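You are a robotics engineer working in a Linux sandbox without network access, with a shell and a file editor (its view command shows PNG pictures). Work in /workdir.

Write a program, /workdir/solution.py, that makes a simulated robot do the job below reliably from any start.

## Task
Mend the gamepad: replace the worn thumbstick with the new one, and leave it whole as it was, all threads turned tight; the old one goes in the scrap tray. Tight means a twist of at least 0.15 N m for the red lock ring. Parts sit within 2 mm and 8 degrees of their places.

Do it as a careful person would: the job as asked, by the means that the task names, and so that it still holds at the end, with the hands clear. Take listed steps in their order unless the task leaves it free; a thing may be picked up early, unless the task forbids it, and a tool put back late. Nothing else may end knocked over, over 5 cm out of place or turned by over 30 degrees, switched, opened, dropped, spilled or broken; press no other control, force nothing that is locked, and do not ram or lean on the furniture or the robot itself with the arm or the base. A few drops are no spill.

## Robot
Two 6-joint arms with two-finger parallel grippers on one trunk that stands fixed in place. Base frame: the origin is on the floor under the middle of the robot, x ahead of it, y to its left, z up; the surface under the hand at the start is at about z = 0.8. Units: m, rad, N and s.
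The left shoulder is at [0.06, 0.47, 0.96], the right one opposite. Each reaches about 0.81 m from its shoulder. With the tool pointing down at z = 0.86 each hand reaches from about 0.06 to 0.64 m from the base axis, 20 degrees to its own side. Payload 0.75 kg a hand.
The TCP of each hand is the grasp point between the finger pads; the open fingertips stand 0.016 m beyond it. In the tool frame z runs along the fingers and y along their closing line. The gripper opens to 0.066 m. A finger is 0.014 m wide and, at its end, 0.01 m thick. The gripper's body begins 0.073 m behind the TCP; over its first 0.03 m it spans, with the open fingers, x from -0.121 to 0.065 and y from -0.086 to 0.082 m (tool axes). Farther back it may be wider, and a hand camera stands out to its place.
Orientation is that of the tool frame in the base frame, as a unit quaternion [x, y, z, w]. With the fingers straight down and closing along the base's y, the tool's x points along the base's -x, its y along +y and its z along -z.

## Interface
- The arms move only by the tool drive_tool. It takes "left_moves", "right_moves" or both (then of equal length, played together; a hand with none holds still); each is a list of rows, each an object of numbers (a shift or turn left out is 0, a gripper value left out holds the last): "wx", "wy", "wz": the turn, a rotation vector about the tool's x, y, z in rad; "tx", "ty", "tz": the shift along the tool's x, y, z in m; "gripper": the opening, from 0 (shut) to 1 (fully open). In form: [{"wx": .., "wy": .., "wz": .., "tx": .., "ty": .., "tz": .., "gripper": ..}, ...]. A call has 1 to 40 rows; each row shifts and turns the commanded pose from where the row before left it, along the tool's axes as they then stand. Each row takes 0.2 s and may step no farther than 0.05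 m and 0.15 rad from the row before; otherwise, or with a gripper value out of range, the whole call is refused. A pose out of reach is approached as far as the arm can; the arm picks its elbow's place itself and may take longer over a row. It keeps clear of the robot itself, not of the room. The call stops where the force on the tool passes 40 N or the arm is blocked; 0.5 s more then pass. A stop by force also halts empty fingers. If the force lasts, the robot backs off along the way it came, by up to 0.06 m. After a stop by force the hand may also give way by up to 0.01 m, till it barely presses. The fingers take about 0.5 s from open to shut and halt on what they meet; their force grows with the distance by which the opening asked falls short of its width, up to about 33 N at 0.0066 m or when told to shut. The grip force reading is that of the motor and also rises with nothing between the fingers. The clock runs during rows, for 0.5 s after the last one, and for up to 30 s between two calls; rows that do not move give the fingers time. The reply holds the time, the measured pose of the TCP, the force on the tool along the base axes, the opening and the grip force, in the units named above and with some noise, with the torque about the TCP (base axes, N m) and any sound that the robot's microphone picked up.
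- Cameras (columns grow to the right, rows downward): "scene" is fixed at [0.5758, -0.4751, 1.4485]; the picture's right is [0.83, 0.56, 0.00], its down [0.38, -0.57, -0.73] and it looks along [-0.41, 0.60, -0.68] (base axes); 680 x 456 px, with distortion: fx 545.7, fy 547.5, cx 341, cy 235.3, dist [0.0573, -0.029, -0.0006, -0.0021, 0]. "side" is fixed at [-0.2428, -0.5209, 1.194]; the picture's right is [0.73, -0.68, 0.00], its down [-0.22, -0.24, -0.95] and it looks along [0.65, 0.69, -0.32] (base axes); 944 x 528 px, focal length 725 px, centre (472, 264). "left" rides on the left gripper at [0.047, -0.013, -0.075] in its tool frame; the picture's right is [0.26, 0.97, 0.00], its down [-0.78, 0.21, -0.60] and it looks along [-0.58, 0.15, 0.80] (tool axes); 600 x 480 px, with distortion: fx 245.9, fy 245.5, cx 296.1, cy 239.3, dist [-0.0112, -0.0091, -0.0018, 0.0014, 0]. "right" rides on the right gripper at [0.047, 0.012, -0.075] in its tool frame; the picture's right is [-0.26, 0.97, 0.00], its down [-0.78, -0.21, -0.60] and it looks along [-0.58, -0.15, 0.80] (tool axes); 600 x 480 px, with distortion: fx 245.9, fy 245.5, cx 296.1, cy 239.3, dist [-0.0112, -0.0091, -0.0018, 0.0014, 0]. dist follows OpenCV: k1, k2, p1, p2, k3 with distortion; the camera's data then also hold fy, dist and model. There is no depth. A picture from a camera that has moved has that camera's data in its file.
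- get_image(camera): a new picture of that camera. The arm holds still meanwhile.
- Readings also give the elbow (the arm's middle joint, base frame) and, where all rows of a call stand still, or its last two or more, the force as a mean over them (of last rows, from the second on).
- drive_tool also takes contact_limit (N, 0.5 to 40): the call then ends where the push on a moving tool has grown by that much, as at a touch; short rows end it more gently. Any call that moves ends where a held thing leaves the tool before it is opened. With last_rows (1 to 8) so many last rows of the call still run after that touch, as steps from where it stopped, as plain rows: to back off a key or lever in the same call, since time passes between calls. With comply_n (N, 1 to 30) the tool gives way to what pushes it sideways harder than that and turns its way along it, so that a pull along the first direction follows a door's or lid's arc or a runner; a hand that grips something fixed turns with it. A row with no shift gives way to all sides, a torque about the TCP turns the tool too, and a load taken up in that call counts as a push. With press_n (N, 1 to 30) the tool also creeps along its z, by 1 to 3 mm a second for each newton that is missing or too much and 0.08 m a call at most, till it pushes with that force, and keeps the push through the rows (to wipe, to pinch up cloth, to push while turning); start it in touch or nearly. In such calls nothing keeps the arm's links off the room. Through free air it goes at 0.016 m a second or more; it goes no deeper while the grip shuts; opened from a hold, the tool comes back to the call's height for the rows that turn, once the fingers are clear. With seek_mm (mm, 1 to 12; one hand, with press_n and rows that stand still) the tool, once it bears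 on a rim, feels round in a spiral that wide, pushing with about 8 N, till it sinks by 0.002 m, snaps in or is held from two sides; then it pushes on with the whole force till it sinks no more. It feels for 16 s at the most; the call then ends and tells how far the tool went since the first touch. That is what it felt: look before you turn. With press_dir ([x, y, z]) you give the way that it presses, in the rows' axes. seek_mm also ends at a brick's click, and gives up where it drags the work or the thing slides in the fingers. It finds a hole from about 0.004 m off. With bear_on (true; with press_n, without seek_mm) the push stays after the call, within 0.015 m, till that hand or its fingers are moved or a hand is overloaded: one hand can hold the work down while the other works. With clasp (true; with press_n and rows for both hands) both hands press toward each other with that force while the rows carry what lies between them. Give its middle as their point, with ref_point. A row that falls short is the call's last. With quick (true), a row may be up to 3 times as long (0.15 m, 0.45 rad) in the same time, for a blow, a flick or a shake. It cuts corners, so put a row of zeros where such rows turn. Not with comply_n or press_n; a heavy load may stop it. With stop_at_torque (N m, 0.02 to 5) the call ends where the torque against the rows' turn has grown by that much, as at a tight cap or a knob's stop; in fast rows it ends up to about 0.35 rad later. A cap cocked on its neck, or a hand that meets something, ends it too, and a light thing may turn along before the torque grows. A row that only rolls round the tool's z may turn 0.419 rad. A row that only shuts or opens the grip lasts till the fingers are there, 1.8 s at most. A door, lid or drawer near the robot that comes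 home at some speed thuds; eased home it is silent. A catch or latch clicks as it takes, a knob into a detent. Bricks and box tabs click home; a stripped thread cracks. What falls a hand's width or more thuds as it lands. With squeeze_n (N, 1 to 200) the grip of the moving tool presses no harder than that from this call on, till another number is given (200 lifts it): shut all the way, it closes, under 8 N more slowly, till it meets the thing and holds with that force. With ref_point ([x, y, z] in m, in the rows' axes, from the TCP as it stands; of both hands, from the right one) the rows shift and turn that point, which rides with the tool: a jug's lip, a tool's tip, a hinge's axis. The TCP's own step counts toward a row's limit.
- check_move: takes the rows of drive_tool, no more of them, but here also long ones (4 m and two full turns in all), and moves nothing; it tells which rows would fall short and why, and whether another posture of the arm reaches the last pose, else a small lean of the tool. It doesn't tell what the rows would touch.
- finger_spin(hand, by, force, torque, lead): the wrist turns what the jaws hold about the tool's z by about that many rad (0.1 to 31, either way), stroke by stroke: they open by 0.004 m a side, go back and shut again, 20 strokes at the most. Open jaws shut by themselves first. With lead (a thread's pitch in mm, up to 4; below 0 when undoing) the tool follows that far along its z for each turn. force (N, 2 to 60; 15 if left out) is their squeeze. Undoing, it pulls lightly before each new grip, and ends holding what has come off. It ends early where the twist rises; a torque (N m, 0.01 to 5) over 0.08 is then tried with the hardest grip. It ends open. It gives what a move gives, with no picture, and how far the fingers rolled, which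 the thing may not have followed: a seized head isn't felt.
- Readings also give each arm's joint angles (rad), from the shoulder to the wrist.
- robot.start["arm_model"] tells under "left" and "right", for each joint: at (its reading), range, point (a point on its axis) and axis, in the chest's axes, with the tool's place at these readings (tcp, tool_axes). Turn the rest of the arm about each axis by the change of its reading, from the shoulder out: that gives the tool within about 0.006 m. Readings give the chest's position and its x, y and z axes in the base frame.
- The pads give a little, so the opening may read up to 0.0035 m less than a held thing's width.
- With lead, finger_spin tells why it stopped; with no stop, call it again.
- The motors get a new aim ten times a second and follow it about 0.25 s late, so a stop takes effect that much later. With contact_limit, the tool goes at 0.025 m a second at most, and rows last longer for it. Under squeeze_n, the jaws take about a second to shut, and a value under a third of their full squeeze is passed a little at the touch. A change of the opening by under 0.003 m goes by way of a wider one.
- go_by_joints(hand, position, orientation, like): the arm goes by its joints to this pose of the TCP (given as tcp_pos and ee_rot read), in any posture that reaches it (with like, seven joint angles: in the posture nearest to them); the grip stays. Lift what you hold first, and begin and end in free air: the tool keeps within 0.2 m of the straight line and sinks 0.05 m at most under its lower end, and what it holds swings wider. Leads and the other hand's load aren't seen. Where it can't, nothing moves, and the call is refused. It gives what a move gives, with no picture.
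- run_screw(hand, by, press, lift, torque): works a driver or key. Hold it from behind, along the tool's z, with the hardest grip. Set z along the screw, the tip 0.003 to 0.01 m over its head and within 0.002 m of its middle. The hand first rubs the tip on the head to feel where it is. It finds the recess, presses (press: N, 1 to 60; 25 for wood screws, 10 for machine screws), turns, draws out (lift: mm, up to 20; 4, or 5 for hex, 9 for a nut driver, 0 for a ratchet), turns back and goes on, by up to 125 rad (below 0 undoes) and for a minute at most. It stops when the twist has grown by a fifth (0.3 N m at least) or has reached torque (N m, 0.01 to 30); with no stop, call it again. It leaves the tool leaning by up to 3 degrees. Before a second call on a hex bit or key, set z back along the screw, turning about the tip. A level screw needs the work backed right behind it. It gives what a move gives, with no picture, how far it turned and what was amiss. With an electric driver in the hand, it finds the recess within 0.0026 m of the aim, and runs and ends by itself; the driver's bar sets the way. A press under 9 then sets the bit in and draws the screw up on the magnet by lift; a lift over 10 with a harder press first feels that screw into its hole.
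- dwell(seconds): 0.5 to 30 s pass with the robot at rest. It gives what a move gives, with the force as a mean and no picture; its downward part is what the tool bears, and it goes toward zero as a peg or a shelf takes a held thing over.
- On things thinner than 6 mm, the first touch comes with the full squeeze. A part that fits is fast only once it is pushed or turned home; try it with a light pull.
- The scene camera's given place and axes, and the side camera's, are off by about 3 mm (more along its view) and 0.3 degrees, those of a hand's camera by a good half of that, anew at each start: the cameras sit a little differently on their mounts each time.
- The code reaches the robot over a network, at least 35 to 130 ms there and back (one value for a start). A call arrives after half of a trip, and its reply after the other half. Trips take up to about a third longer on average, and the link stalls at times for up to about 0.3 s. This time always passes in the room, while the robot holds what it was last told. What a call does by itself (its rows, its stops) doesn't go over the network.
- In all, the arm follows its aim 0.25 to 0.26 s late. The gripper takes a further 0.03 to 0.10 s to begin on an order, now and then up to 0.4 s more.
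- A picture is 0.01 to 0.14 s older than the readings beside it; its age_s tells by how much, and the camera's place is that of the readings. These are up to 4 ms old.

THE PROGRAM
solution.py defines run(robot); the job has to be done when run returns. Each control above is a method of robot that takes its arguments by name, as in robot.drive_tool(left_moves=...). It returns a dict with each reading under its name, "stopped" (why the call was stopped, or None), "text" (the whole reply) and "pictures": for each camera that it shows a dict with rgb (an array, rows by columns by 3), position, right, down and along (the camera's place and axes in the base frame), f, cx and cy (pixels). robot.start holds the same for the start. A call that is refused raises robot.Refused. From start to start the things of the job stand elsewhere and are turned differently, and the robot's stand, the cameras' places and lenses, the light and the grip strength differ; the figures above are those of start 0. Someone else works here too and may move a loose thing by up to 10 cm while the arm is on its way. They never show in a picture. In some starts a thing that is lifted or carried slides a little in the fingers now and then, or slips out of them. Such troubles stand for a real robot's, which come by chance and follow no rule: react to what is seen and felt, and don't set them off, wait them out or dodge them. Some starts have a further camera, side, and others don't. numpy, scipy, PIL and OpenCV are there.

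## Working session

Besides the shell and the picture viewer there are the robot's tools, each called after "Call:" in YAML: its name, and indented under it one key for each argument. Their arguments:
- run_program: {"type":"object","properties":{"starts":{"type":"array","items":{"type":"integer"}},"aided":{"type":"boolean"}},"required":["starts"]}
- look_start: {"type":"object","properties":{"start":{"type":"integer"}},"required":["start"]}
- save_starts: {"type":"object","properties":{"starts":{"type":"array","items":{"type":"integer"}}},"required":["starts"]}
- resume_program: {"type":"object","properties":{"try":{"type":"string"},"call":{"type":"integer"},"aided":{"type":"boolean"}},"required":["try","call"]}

Start 0 reads:
t: 0.0
left_tcp_pos: [0.3571, 0.2172, 1.0646]
left_ee_rot: [0.002, 1.0, 0.005, -0.005]
left_ft_force: [0.5, -0.4, -0.8]
left_torque: [-0.01, 0.03, -0.03]
left_opening: 0.0663
left_finger_force: 0.1
left_joint angles: [0.705, 0.113, 0.0, 1.414, 0.0, 1.63, 0.702]
left_elbow: [0.1302, 0.4093, 1.2522]
right_tcp_pos: [0.2793, -0.0713, 1.0487]
right_ee_rot: [0.001, 1.0, -0.007, -0.003]
right_ft_force: [-0.2, 0.6, 0.0]
right_torque: [0.01, -0.01, -0.01]
right_opening: 0.0661
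right_finger_force: 0.0
right_joint angles: [1.068, 0.353, 0.0, 1.126, 0.002, 1.679, 1.068]
right_elbow: [0.136, -0.3306, 1.2205]
chest position: [-0.0001, -0.0001, 0.9601]
chest axes: [[1.0, -0.0002, 0.0], [0.0002, 1.0, 0.0], [0.0, 0.0, 1.0]]
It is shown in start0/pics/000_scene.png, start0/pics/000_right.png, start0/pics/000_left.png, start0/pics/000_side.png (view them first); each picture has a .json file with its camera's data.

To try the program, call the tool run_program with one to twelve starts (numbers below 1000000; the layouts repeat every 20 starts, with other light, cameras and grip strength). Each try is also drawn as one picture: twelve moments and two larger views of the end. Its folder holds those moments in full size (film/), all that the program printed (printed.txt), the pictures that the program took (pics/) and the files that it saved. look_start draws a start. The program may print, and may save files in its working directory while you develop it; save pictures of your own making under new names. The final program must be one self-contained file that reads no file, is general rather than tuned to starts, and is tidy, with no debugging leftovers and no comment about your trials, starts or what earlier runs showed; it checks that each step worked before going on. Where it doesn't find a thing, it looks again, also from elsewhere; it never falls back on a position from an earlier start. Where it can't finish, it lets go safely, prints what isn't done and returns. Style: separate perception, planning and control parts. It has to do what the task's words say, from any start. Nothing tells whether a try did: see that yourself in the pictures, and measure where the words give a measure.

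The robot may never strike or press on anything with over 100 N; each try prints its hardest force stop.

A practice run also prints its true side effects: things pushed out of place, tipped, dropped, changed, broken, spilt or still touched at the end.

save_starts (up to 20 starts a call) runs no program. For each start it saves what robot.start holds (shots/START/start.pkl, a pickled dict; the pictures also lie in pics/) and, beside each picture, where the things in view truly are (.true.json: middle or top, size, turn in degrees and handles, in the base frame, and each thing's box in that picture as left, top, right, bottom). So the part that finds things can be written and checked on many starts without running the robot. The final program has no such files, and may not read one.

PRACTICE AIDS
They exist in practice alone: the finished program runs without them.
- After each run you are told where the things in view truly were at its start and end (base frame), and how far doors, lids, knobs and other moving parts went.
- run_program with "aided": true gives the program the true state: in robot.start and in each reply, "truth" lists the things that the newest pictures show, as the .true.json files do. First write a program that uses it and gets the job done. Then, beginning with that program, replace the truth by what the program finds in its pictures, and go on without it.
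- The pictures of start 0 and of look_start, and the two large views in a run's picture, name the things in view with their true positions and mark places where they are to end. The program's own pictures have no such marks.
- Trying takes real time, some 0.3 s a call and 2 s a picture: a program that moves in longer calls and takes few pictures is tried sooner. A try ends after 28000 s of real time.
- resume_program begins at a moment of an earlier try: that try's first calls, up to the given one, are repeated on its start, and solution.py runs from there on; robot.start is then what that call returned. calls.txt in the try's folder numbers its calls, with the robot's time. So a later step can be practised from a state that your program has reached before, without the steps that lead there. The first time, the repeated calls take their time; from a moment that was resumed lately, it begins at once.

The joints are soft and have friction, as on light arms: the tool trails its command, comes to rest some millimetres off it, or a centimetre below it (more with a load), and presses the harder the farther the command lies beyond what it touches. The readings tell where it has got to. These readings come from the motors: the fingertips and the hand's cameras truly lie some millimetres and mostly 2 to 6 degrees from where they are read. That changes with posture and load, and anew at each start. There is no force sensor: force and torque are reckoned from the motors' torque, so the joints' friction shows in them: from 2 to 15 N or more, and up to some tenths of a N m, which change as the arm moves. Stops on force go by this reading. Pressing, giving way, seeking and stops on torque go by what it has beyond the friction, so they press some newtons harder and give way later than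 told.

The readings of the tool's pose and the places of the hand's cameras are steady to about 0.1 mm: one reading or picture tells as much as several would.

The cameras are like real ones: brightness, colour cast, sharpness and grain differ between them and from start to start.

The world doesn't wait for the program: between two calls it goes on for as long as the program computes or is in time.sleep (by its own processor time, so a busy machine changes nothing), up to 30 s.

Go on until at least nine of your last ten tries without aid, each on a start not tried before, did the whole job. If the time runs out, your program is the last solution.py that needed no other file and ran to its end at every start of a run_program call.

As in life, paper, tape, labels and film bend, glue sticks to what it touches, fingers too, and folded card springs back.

```bash
cd /workdir; ls -laR . | head -60; nproc; free -g; python3 -V; python3 -c "import cv2, scipy, numpy; print(cv2.__version__, scipy.__version__, numpy.__version__)"; pip list 2>/dev/null | head -80
```

```text
.:
total 16
drwxr-xr-x  4 agent agent 4096 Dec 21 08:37 .
drwxr-xr-x 22 root  root  4096 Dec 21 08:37 ..
drwxr-xr-x  2 agent agent 4096 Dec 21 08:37 pics
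drwxr-xr-x  3 agent agent 4096 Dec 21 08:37 start0

./pics:
total 8
drwxr-xr-x 2 agent agent 4096 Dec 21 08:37 .
drwxr-xr-x 4 agent agent 4096 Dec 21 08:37 ..

./start0:
total 12
drwxr-xr-x 3 agent agent 4096 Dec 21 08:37 .
drwxr-xr-x 4 agent agent 4096 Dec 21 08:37 ..
drwxr-xr-x 2 agent agent 4096 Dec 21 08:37 pics

./start0/pics:
total 1896
drwxr-xr-x 2 agent agent   4096 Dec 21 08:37 .
drwxr-xr-x 3 agent agent   4096 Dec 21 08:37 ..
-rw-r--r-- 1 agent agent    276 Jan  1  1970 000_left.json
-rw-r--r-- 1 agent agent 392536 Jan  1  1970 000_left.png
-rw-r--r-- 1 agent agent    280 Jan  1  1970 000_right.json
-rw-r--r-- 1 agent agent 368215 Jan  1  1970 000_right.png
-rw-r--r-- 1 agent agent    275 Jan  1  1970 000_scene.json
-rw-r--r-- 1 agent agent 478543 Jan  1  1970 000_scene.png
-rw-r--r-- 1 agent agent    198 Jan  1  1970 000_side.json
-rw-r--r-- 1 agent agent 672498 Jan  1  1970 000_side.png
2
               total        used        free      shared  buff/cache   available
Mem:               3           0           3           0           0           3
Swap:              0           0           0
Python 3.13.15
4.12.0 1.16.1 2.3.5
```

View /workdir/start0/pics/000_scene.png

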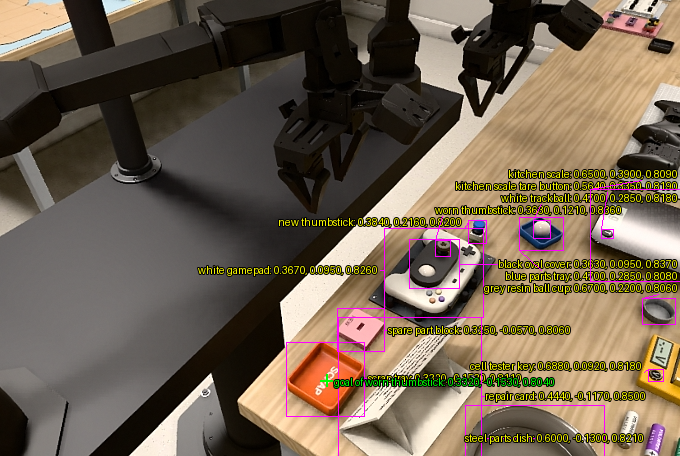

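View /workdir/start0/pics/000_right.png

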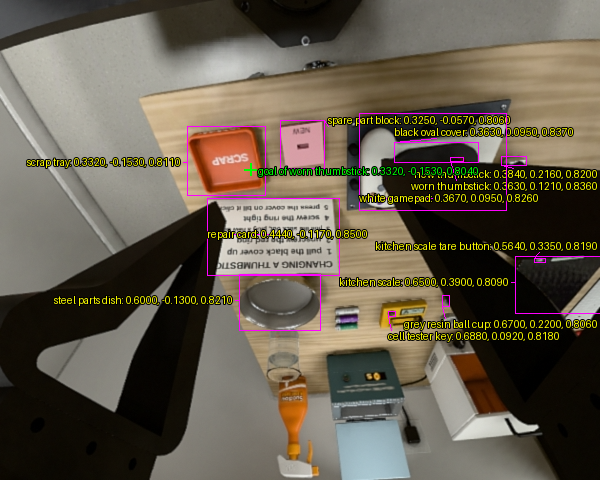

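View /workdir/start0/pics/000_left.png

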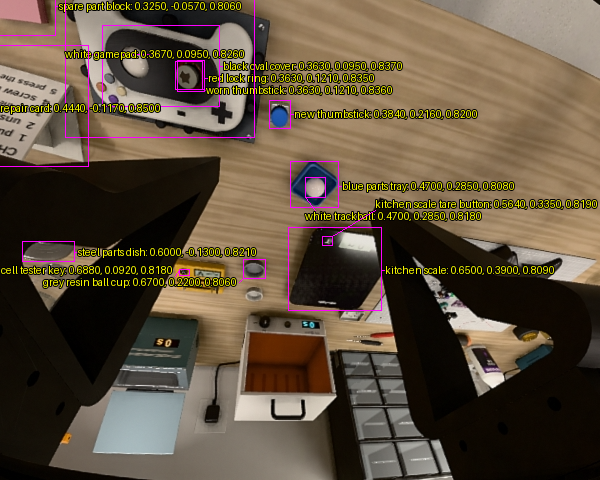

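View /workdir/start0/pics/000_side.png

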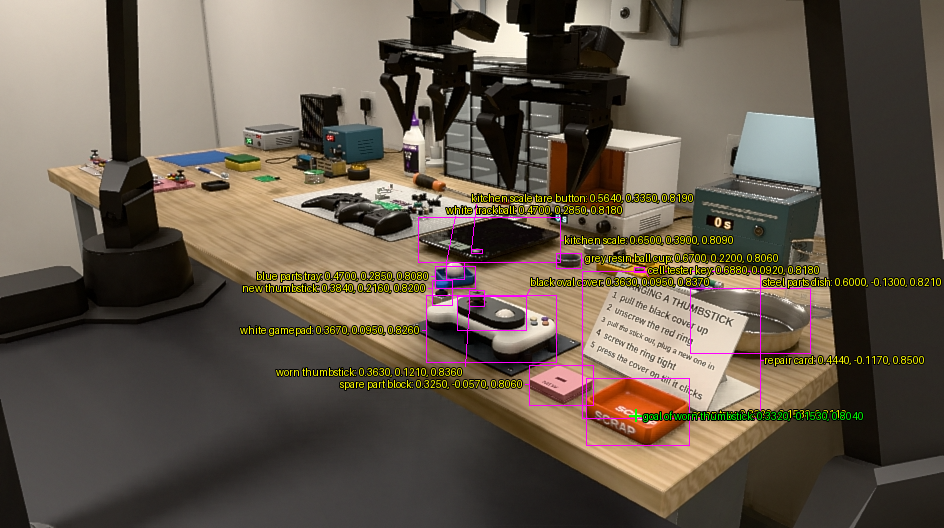

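Call:
save_starts:
  starts: [0,1,2,3,4,5,6,7,8,9,10,11,12,13,14,15,16,17,18,19]

```text
shots/0: start.pkl, pics/000_scene.true.json, pics/000_right.true.json, pics/000_left.true.json, pics/000_side.true.json
shots/1: start.pkl, pics/000_scene.true.json, pics/000_right.true.json, pics/000_left.true.json, pics/000_side.true.json
shots/2: start.pkl, pics/000_scene.true.json, pics/000_right.true.json, pics/000_left.true.json, pics/000_side.true.json
shots/3: start.pkl, pics/000_scene.true.json, pics/000_right.true.json, pics/000_left.true.json, pics/000_side.true.json
shots/4: start.pkl, pics/000_scene.true.json, pics/000_right.true.json, pics/000_left.true.json, pics/000_side.true.json
shots/5: start.pkl, pics/000_scene.true.json, pics/000_right.true.json, pics/000_left.true.json, pics/000_side.true.json
shots/6: start.pkl, pics/000_scene.true.json, pics/000_right.true.json, pics/000_left.true.json, pics/000_side.true.json
shots/7: start.pkl, pics/000_scene.true.json, pics/000_right.true.json, pics/000_left.true.json, pics/000_side.true.json
shots/8: start.pkl, pics/000_scene.true.json, pics/000_right.true.json, pics/000_left.true.json, pics/000_side.true.json
shots/9: start.pkl, pics/000_scene.true.json, pics/000_right.true.json, pics/000_left.true.json, pics/000_side.true.json
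shots/10: start.pkl, pics/000_scene.true.json, pics/000_right.true.json, pics/000_left.true.json, pics/000_side.true.json
shots/11: start.pkl, pics/000_scene.true.json, pics/000_right.true.json, pics/000_left.true.json, pics/000_side.true.json
shots/12: start.pkl, pics/000_scene.true.json, pics/000_right.true.json, pics/000_left.true.json, pics/000_side.true.json
shots/13: start.pkl, pics/000_scene.true.json, pics/000_right.true.json, pics/000_left.true.json, pics/000_side.true.json
shots/14: start.pkl, pics/000_scene.true.json, pics/000_right.true.json, pics/000_left.true.json, pics/000_side.true.json
shots/15: start.pkl, pics/000_scene.true.json, pics/000_right.true.json, pics/000_left.true.json, pics/000_side.true.json
shots/16: start.pkl, pics/000_scene.true.json, pics/000_right.true.json, pics/000_left.true.json, pics/000_side.true.json
shots/17: start.pkl, pics/000_scene.true.json, pics/000_right.true.json, pics/000_left.true.json, pics/000_side.true.json
shots/18: start.pkl, pics/000_scene.true.json, pics/000_right.true.json, pics/000_left.true.json, pics/000_side.true.json
shots/19: start.pkl, pics/000_scene.true.json, pics/000_right.true.json, pics/000_left.true.json, pics/000_side.true.json
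```

```bash
cd /workdir; cat start0/pics/*.json; ls -R shots | head -40
```

```text
{"position": [0.3106, 0.2036, 1.1411], "right": [-0.2524, 0.9675, 0.0133], "down": [0.782, 0.1959, 0.5917], "along": [0.5698, 0.1598, -0.806], "f": 245.9, "cx": 296.1, "cy": 239.3, "fy": 245.5, "dist": [-0.0112, -0.0091, -0.0018, 0.0014, 0], "model": "radial", "age_s": 0.031}{"position": [0.2329, -0.0572, 1.1247], "right": [0.2571, 0.9663, -0.0141], "down": [0.7796, -0.1988, 0.5939], "along": [0.571, -0.1637, -0.8044], "f": 245.9, "cx": 296.1, "cy": 239.3, "fy": 245.5, "dist": [-0.0112, -0.0091, -0.0018, 0.0014, 0], "model": "radial", "age_s": 0.043}{"position": [0.5758, -0.4751, 1.4485], "right": [0.8282, 0.5604, 0.0], "down": [0.383, -0.5661, -0.7299], "along": [-0.409, 0.6046, -0.6835], "f": 545.7, "cx": 341.0, "cy": 235.3, "fy": 547.5, "dist": [0.0573, -0.029, -0.0006, -0.0021, 0], "model": "radial", "age_s": 0.085}{"position": [-0.2428, -0.5209, 1.194], "right": [0.7321, -0.6812, 0.0], "down": [-0.2191, -0.2355, -0.9469], "along": [0.645, 0.6932, -0.3216], "f": 725.3, "cx": 472.0, "cy": 264.0, "age_s": 0.101}shots:
0
1
10
11
12
13
14
15
16
17
18
19
2
3
4
5
6
7
8
9

shots/0:
pics
start.pkl

shots/0/pics:
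000_left.json
000_left.png
000_left.true.json
000_right.json
000_right.png
000_right.true.json
000_scene.json
000_scene.png
000_scene.true.json
000_side.json
000_side.png
000_side.true.json
```

```bash
cd /workdir; cat shots/0/pics/000_scene.true.json; echo; cat shots/0/pics/000_left.true.json; echo; python3 -c "
import pickle,pprint
s=pickle.load(open('shots/0/start.pkl','rb'))
for k,v in s.items():
    if k=='pictures':
        for c,p in v.items(): print(c,{a:(b.shape if a=='rgb' else b) for a,b in p.items()})
    else: print(k, ':', v)
"
```

```text
{"time_s": 0.0, "things": [{"name": "new thumbstick", "centre": [0.384, 0.216, 0.82], "size": [0.021, 0.021, 0.04], "yaw": 3.0, "tilt": 0, "foot_top_z": [0.8, 0.84], "box": [468, 220, 486, 243]}, {"name": "red lock ring", "centre": [0.363, 0.121, 0.835], "size": [0.045, 0.045, 0.008], "yaw": -90.0, "tilt": 0, "foot_top_z": [0.831, 0.84]}, {"name": "black oval cover", "centre": [0.363, 0.095, 0.837], "size": [0.104, 0.052, 0.011], "yaw": -90.0, "tilt": 0, "foot_top_z": [0.831, 0.843], "box": [409, 239, 459, 288]}, {"name": "worn thumbstick", "centre": [0.363, 0.121, 0.836], "size": [0.021, 0.021, 0.04], "yaw": -90.0, "tilt": 0, "foot_top_z": [0.816, 0.856], "box": [435, 240, 450, 256]}, {"name": "pad scrap", "top": [0.332, -0.153, 0.804], "size": [0.074, 0.069], "yaw": -90.0}, {"name": "spare part block", "centre": [0.325, -0.057, 0.806], "size": [0.05, 0.05, 0.012], "yaw": -90.0, "tilt": 0, "foot_top_z": [0.8, 0.812], "box": [337, 308, 384, 351]}, {"name": "scrap tray", "centre": [0.332, -0.153, 0.811], "size": [0.08, 0.075, 0.022], "yaw": -90.0, "tilt": 0, "foot_top_z": [0.8, 0.822], "box": [286, 342, 364, 416]}, {"name": "white gamepad", "centre": [0.367, 0.095, 0.826], "size": [0.166, 0.108, 0.042], "yaw": -90.0, "tilt":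 0, "foot_top_z": [0.805, 0.847], "box": [384, 228, 483, 317]}, {"name": "repair card", "centre": [0.444, -0.117, 0.85], "size": [0.18, 0.098, 0.101], "yaw": -97.0, "tilt": 0, "foot_top_z": [0.8, 0.901], "box": [338, 317, 481, 471]}, {"name": "white trackball", "centre": [0.47, 0.285, 0.818], "size": [0.028, 0.028, 0.028], "yaw": -114.0, "tilt": 0, "foot_top_z": [0.804, 0.832], "box": [533, 220, 550, 238]}, {"name": "blue parts tray", "centre": [0.47, 0.285, 0.808], "size": [0.054, 0.054, 0.016], "yaw": -114.0, "tilt": 0, "foot_top_z": [0.8, 0.816], "box": [519, 217, 563, 250]}, {"name": "kitchen scale tare button", "centre": [0.564, 0.335, 0.819], "handles": [[0.564, 0.335, 0.821]], "moves": "slides", "axis": [0.0, 0.0, -1.0], "now": -0.0, "shut_open": [0.0, 0.002], "box": [601, 229, 613, 238]}, {"name": "grey resin ball cup", "centre": [0.67, 0.22, 0.806], "size": [0.042, 0.041, 0.012], "yaw": -90.0, "tilt": 0, "foot_top_z": [0.8, 0.812], "box": [642, 298, 675, 324]}, {"name": "steel parts dish", "centre": [0.6, -0.13, 0.821], "size": [0.15, 0.146, 0.042], "yaw": -90.0, "tilt": 0, "foot_top_z": [0.8, 0.842], "box": [465, 405, 604, 472]}, {"name": "kitchen scale", "centre": [0.65, 0.39, 0.809], "size": [0.17, 0.22, 0.018], "yaw": -90.0, "tilt": 0, "foot_top_z": [0.8, 0.818], "box": [590, 189, 693, 281]}, {"name": "cell tester key", "centre": [0.688, 0.092, 0.818], "handles": [[0.688, 0.092, 0.819]], "moves": "slides", "axis": [0.0, 0.0, -1.0], "now": -0.0, "shut_open": [0.0, 0.002], "box": [648, 369, 663, 381]}]}
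{"time_s": 0.0, "things": [{"name": "new thumbstick", "centre": [0.384, 0.216, 0.82], "size": [0.021, 0.021, 0.04], "yaw": 3.0, "tilt": 0, "foot_top_z": [0.8, 0.84], "box": [269, 100, 290, 128]}, {"name": "red lock ring", "centre": [0.363, 0.121, 0.835], "size": [0.045, 0.045, 0.008], "yaw": -90.0, "tilt": 0, "foot_top_z": [0.831, 0.84], "box": [177, 60, 204, 91]}, {"name": "black oval cover", "centre": [0.363, 0.095, 0.837], "size": [0.104, 0.052, 0.011], "yaw": -90.0, "tilt": 0, "foot_top_z": [0.831, 0.843], "box": [102, 25, 219, 106]}, {"name": "worn thumbstick", "centre": [0.363, 0.121, 0.836], "size": [0.021, 0.021, 0.04], "yaw": -90.0, "tilt": 0, "foot_top_z": [0.816, 0.856], "box": [175, 61, 202, 89]}, {"name": "pad scrap", "top": [0.332, -0.153, 0.804], "size": [0.074, 0.069], "yaw": -90.0}, {"name": "spare part block", "centre": [0.325, -0.057, 0.806], "size": [0.05, 0.05, 0.012], "yaw": -90.0, "tilt": 0, "foot_top_z": [0.8, 0.812], "box": [-19, -24, 55, 35]}, {"name": "scrap tray", "centre": [0.332, -0.153, 0.811], "size": [0.08, 0.075, 0.022], "yaw": -90.0, "tilt": 0, "foot_top_z": [0.8, 0.822]}, {"name": "white gamepad", "centre": [0.367, 0.095, 0.826], "size": [0.166, 0.108, 0.042], "yaw": -90.0, "tilt": 0, "foot_top_z": [0.805, 0.847], "box": [65, -20, 254, 137]}, {"name": "repair card", "centre": [0.444, -0.117, 0.85], "size": [0.18, 0.098, 0.101], "yaw": -97.0, "tilt": 0, "foot_top_z": [0.8, 0.901], "box": [-36, 45, 88, 166]}, {"name": "white trackball", "centre": [0.47, 0.285, 0.818], "size": [0.028, 0.028, 0.028], "yaw": -114.0, "tilt": 0, "foot_top_z": [0.804, 0.832], "box": [305, 177, 325, 197]}, {"name": "blue parts tray", "centre": [0.47, 0.285, 0.808], "size": [0.054, 0.054, 0.016], "yaw": -114.0, "tilt": 0, "foot_top_z": [0.8, 0.816], "box": [290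, 161, 338, 207]}, {"name": "kitchen scale tare button", "centre": [0.564, 0.335, 0.819], "handles": [[0.564, 0.335, 0.821]], "moves": "slides", "axis": [0.0, 0.0, -1.0], "now": -0.0, "shut_open": [0.0, 0.002], "box": [322, 236, 332, 245]}, {"name": "grey resin ball cup", "centre": [0.67, 0.22, 0.806], "size": [0.042, 0.041, 0.012], "yaw": -90.0, "tilt": 0, "foot_top_z": [0.8, 0.812], "box": [243, 259, 265, 278]}, {"name": "steel parts dish", "centre": [0.6, -0.13, 0.821], "size": [0.15, 0.146, 0.042], "yaw": -90.0, "tilt": 0, "foot_top_z": [0.8, 0.842], "box": [22, 241, 74, 261]}, {"name": "kitchen scale", "centre": [0.65, 0.39, 0.809], "size": [0.17, 0.22, 0.018], "yaw": -90.0, "tilt": 0, "foot_top_z": [0.8, 0.818], "box": [288, 227, 381, 310]}, {"name": "cell tester key", "centre": [0.688, 0.092, 0.818], "handles": [[0.688, 0.092, 0.819]], "moves": "slides", "axis": [0.0, 0.0, -1.0], "now": -0.0, "shut_open": [0.0, 0.002], "box": [179, 269, 189, 275]}]}
stopped : None
text : t: 0.0
left_tcp_pos: [0.3571, 0.2172, 1.0646]
left_ee_rot: [0.002, 1.0, 0.005, -0.005]
left_ft_force: [0.5, -0.4, -0.8]
left_torque: [-0.01, 0.03, -0.03]
left_opening: 0.0663
left_finger_force: 0.1
left_joint angles: [0.705, 0.113, 0.0, 1.414, 0.0, 1.63, 0.702]
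left_elbow: [0.1302, 0.4093, 1.2522]
right_tcp_pos: [0.2793, -0.0713, 1.0487]
right_ee_rot: [0.001, 1.0, -0.007, -0.003]
right_ft_force: [-0.2, 0.6, 0.0]
right_torque: [0.01, -0.01, -0.01]
right_opening: 0.0661
right_finger_force: 0.0
right_joint angles: [1.068, 0.353, 0.0, 1.126, 0.002, 1.679, 1.068]
right_elbow: [0.136, -0.3306, 1.2205]
chest position: [-0.0001, -0.0001, 0.9601]
chest axes: [[1.0, -0.0002, 0.0], [0.0002, 1.0, 0.0], [0.0, 0.0, 1.0]]
t : 0.0
left_tcp_pos : [0.3571, 0.2172, 1.0646]
left_ee_rot : [0.002, 1.0, 0.005, -0.005]
left_ft_force : [0.5, -0.4, -0.8]
left_torque : [-0.01, 0.03, -0.03]
left_opening : 0.0663
left_finger_force : 0.1
left_joint angles : [0.705, 0.113, 0.0, 1.414, 0.0, 1.63, 0.702]
left_elbow : [0.1302, 0.4093, 1.2522]
right_tcp_pos : [0.2793, -0.0713, 1.0487]
right_ee_rot : [0.001, 1.0, -0.007, -0.003]
right_ft_force : [-0.2, 0.6, 0.0]
right_torque : [0.01, -0.01, -0.01]
right_opening : 0.0661
right_finger_force : 0.0
right_joint angles : [1.068, 0.353, 0.0, 1.126, 0.002, 1.679, 1.068]
right_elbow : [0.136, -0.3306, 1.2205]
chest position : [-0.0001, -0.0001, 0.9601]
chest axes : [[1.0, -0.0002, 0.0], [0.0002, 1.0, 0.0], [0.0, 0.0, 1.0]]
scene {'position': array([ 0.5758, -0.4751,  1.4485]), 'right': array([0.8282, 0.5604, 0.    ]), 'down': array([ 0.383 , -0.5661, -0.7299]), 'along': array([-0.409 ,  0.6046, -0.6835]), 'f': 545.7, 'cx': 341.0, 'cy': 235.3, 'fy': 547.5, 'dist': array([ 0.0573, -0.029 , -0.0006, -0.0021,  0.    ]), 'model': 'radial', 'age_s': 0.085, 'rgb': (456, 680, 3)}
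right {'position': array([ 0.2329, -0.0572,  1.1247]), 'right': array([ 0.2571,  0.9663, -0.0141]), 'down': array([ 0.7796, -0.1988,  0.5939]), 'along': array([ 0.571 , -0.1637, -0.8044]), 'f': 245.9, 'cx': 296.1, 'cy': 239.3, 'fy': 245.5, 'dist': array([-0.0112, -0.0091, -0.0018,  0.0014,  0.    ]), 'model': 'radial', 'age_s': 0.043, 'rgb': (480, 600, 3)}
left {'position': array([0.3106, 0.2036, 1.1411]), 'right': array([-0.2524,  0.9675,  0.0133]), 'down': array([0.782 , 0.1959, 0.5917]), 'along': array([ 0.5698,  0.1598, -0.806 ]), 'f': 245.9, 'cx': 296.1, 'cy': 239.3, 'fy': 245.5, 'dist': array([-0.0112, -0.0091, -0.0018,  0.0014,  0.    ]), 'model': 'radial', 'age_s': 0.031, 'rgb': (480, 600, 3)}
side {'position': array([-0.2428, -0.5209,  1.194 ]), 'right': array([ 0.7321, -0.6812,  0.    ]), 'down': array([-0.2191, -0.2355, -0.9469]), 'along': array([ 0.645 ,  0.6932, -0.3216]), 'f': 725.3, 'cx': 472.0, 'cy': 264.0, 'age_s': 0.101, 'rgb': (528, 944, 3)}
arm_model : {'left': {'at': [0.70529, 0.11362, 0.0, 1.41337, -0.0007, 1.62961, 0.7011], 'range': [[-3.05433, 3.05433], [-1.81514, 1.22173], [0.0, 0.0], [0.03491, 3.10669], [-3.05433, 3.05433], [-1.8326, 2.19911], [-3.05433, 3.05433]], 'point': [[0.06, 0.47, -0.048], [0.06, 0.47, 0.0], [0.06, 0.47, 0.0], [0.131, 0.4096, 0.2913], [0.2831, 0.2801, 0.3001], [0.3592, 0.2153, 0.3044], [0.358, 0.2164, 0.1997]], 'axis': [[0.0, 0.0, -1.0], [0.6482, 0.7614, 0.0], [0.0, 0.0, 0.0], [0.6482, 0.7614, 0.0], [-0.7607, 0.6476, -0.0437], [0.6482, 0.7615, 0.0008], [0.011, -0.0104, 0.9999]], 'slides': [False, False, False, False, False, False, False], 'tcp': [0.3571, 0.2174, 0.1047], 'tool_axes': [[-0.9999, 0.0032, 0.0102], [0.0034, 0.9999, 0.0103], [-0.0102, 0.0104, -0.9999]]}, 'right': {'at': [1.06762, 0.35291, 0.0, 1.12591, 0.00105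, 1.67883, 1.06797], 'range': [[-3.05433, 3.05433], [-1.81514, 1.22173], [0.0, 0.0], [0.03491, 3.10669], [-3.05433, 3.05433], [-1.8326, 2.19911], [-3.05433, 3.05433]], 'point': [[0.06, -0.47, -0.0481], [0.06, -0.47, 0.0], [0.06, -0.47, 0.0], [0.1369, -0.3302, 0.2609], [0.233, -0.1557, 0.2793], [0.281, -0.0685, 0.2885], [0.2801, -0.0699, 0.1838]], 'axis': [[0.0, 0.0, 1.0], [-0.8761, 0.4822, 0.0], [0.0, 0.0, 0.0], [-0.8761, 0.4822, 0.0], [0.4801, 0.8724, 0.0919], [-0.8761, 0.4821, 0.001], [-0.0086, -0.0135, -0.9999]], 'slides': [False, False, False, False, False, False, False], 'tcp': [0.2793, -0.0712, 0.0888], 'tool_axes': [[-1.0, 0.0011, 0.0078], [0.001, 0.9999, -0.0135], [-0.0078, -0.0135, -0.9999]]}}
```

```bash
cd /workdir; python3 -c "
import cv2,numpy as np
for g in range(2):
  rows=[]
  ims=[]
  for i in range(g*10,g*10+10):
    im=cv2.imread(f'shots/{i}/pics/000_scene.png'); 
    print(i,im.shape)
    im=cv2.resize(im,(600,402)); cv2.putText(im,str(i),(10,30),0,1,(0,255,255),2); ims.append(im)
  ims+= [np.zeros_like(ims[0])]*2
  cv2.imwrite(f'pics/scenes{g}.png',np.vstack([np.hstack(ims[r*3:r*3+3]) for r in range(4)]))
"
```

```text
0 (456, 680, 3)
1 (456, 680, 3)
2 (456, 680, 3)
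3 (456, 680, 3)
4 (456, 680, 3)
5 (456, 680, 3)
6 (456, 680, 3)
7 (456, 680, 3)
8 (456, 680, 3)
9 (456, 680, 3)
10 (456, 680, 3)
11 (456, 680, 3)
12 (456, 680, 3)
13 (456, 680, 3)
14 (456, 680, 3)
15 (456, 680, 3)
16 (456, 680, 3)
17 (456, 680, 3)
18 (456, 680, 3)
19 (456, 680, 3)
```

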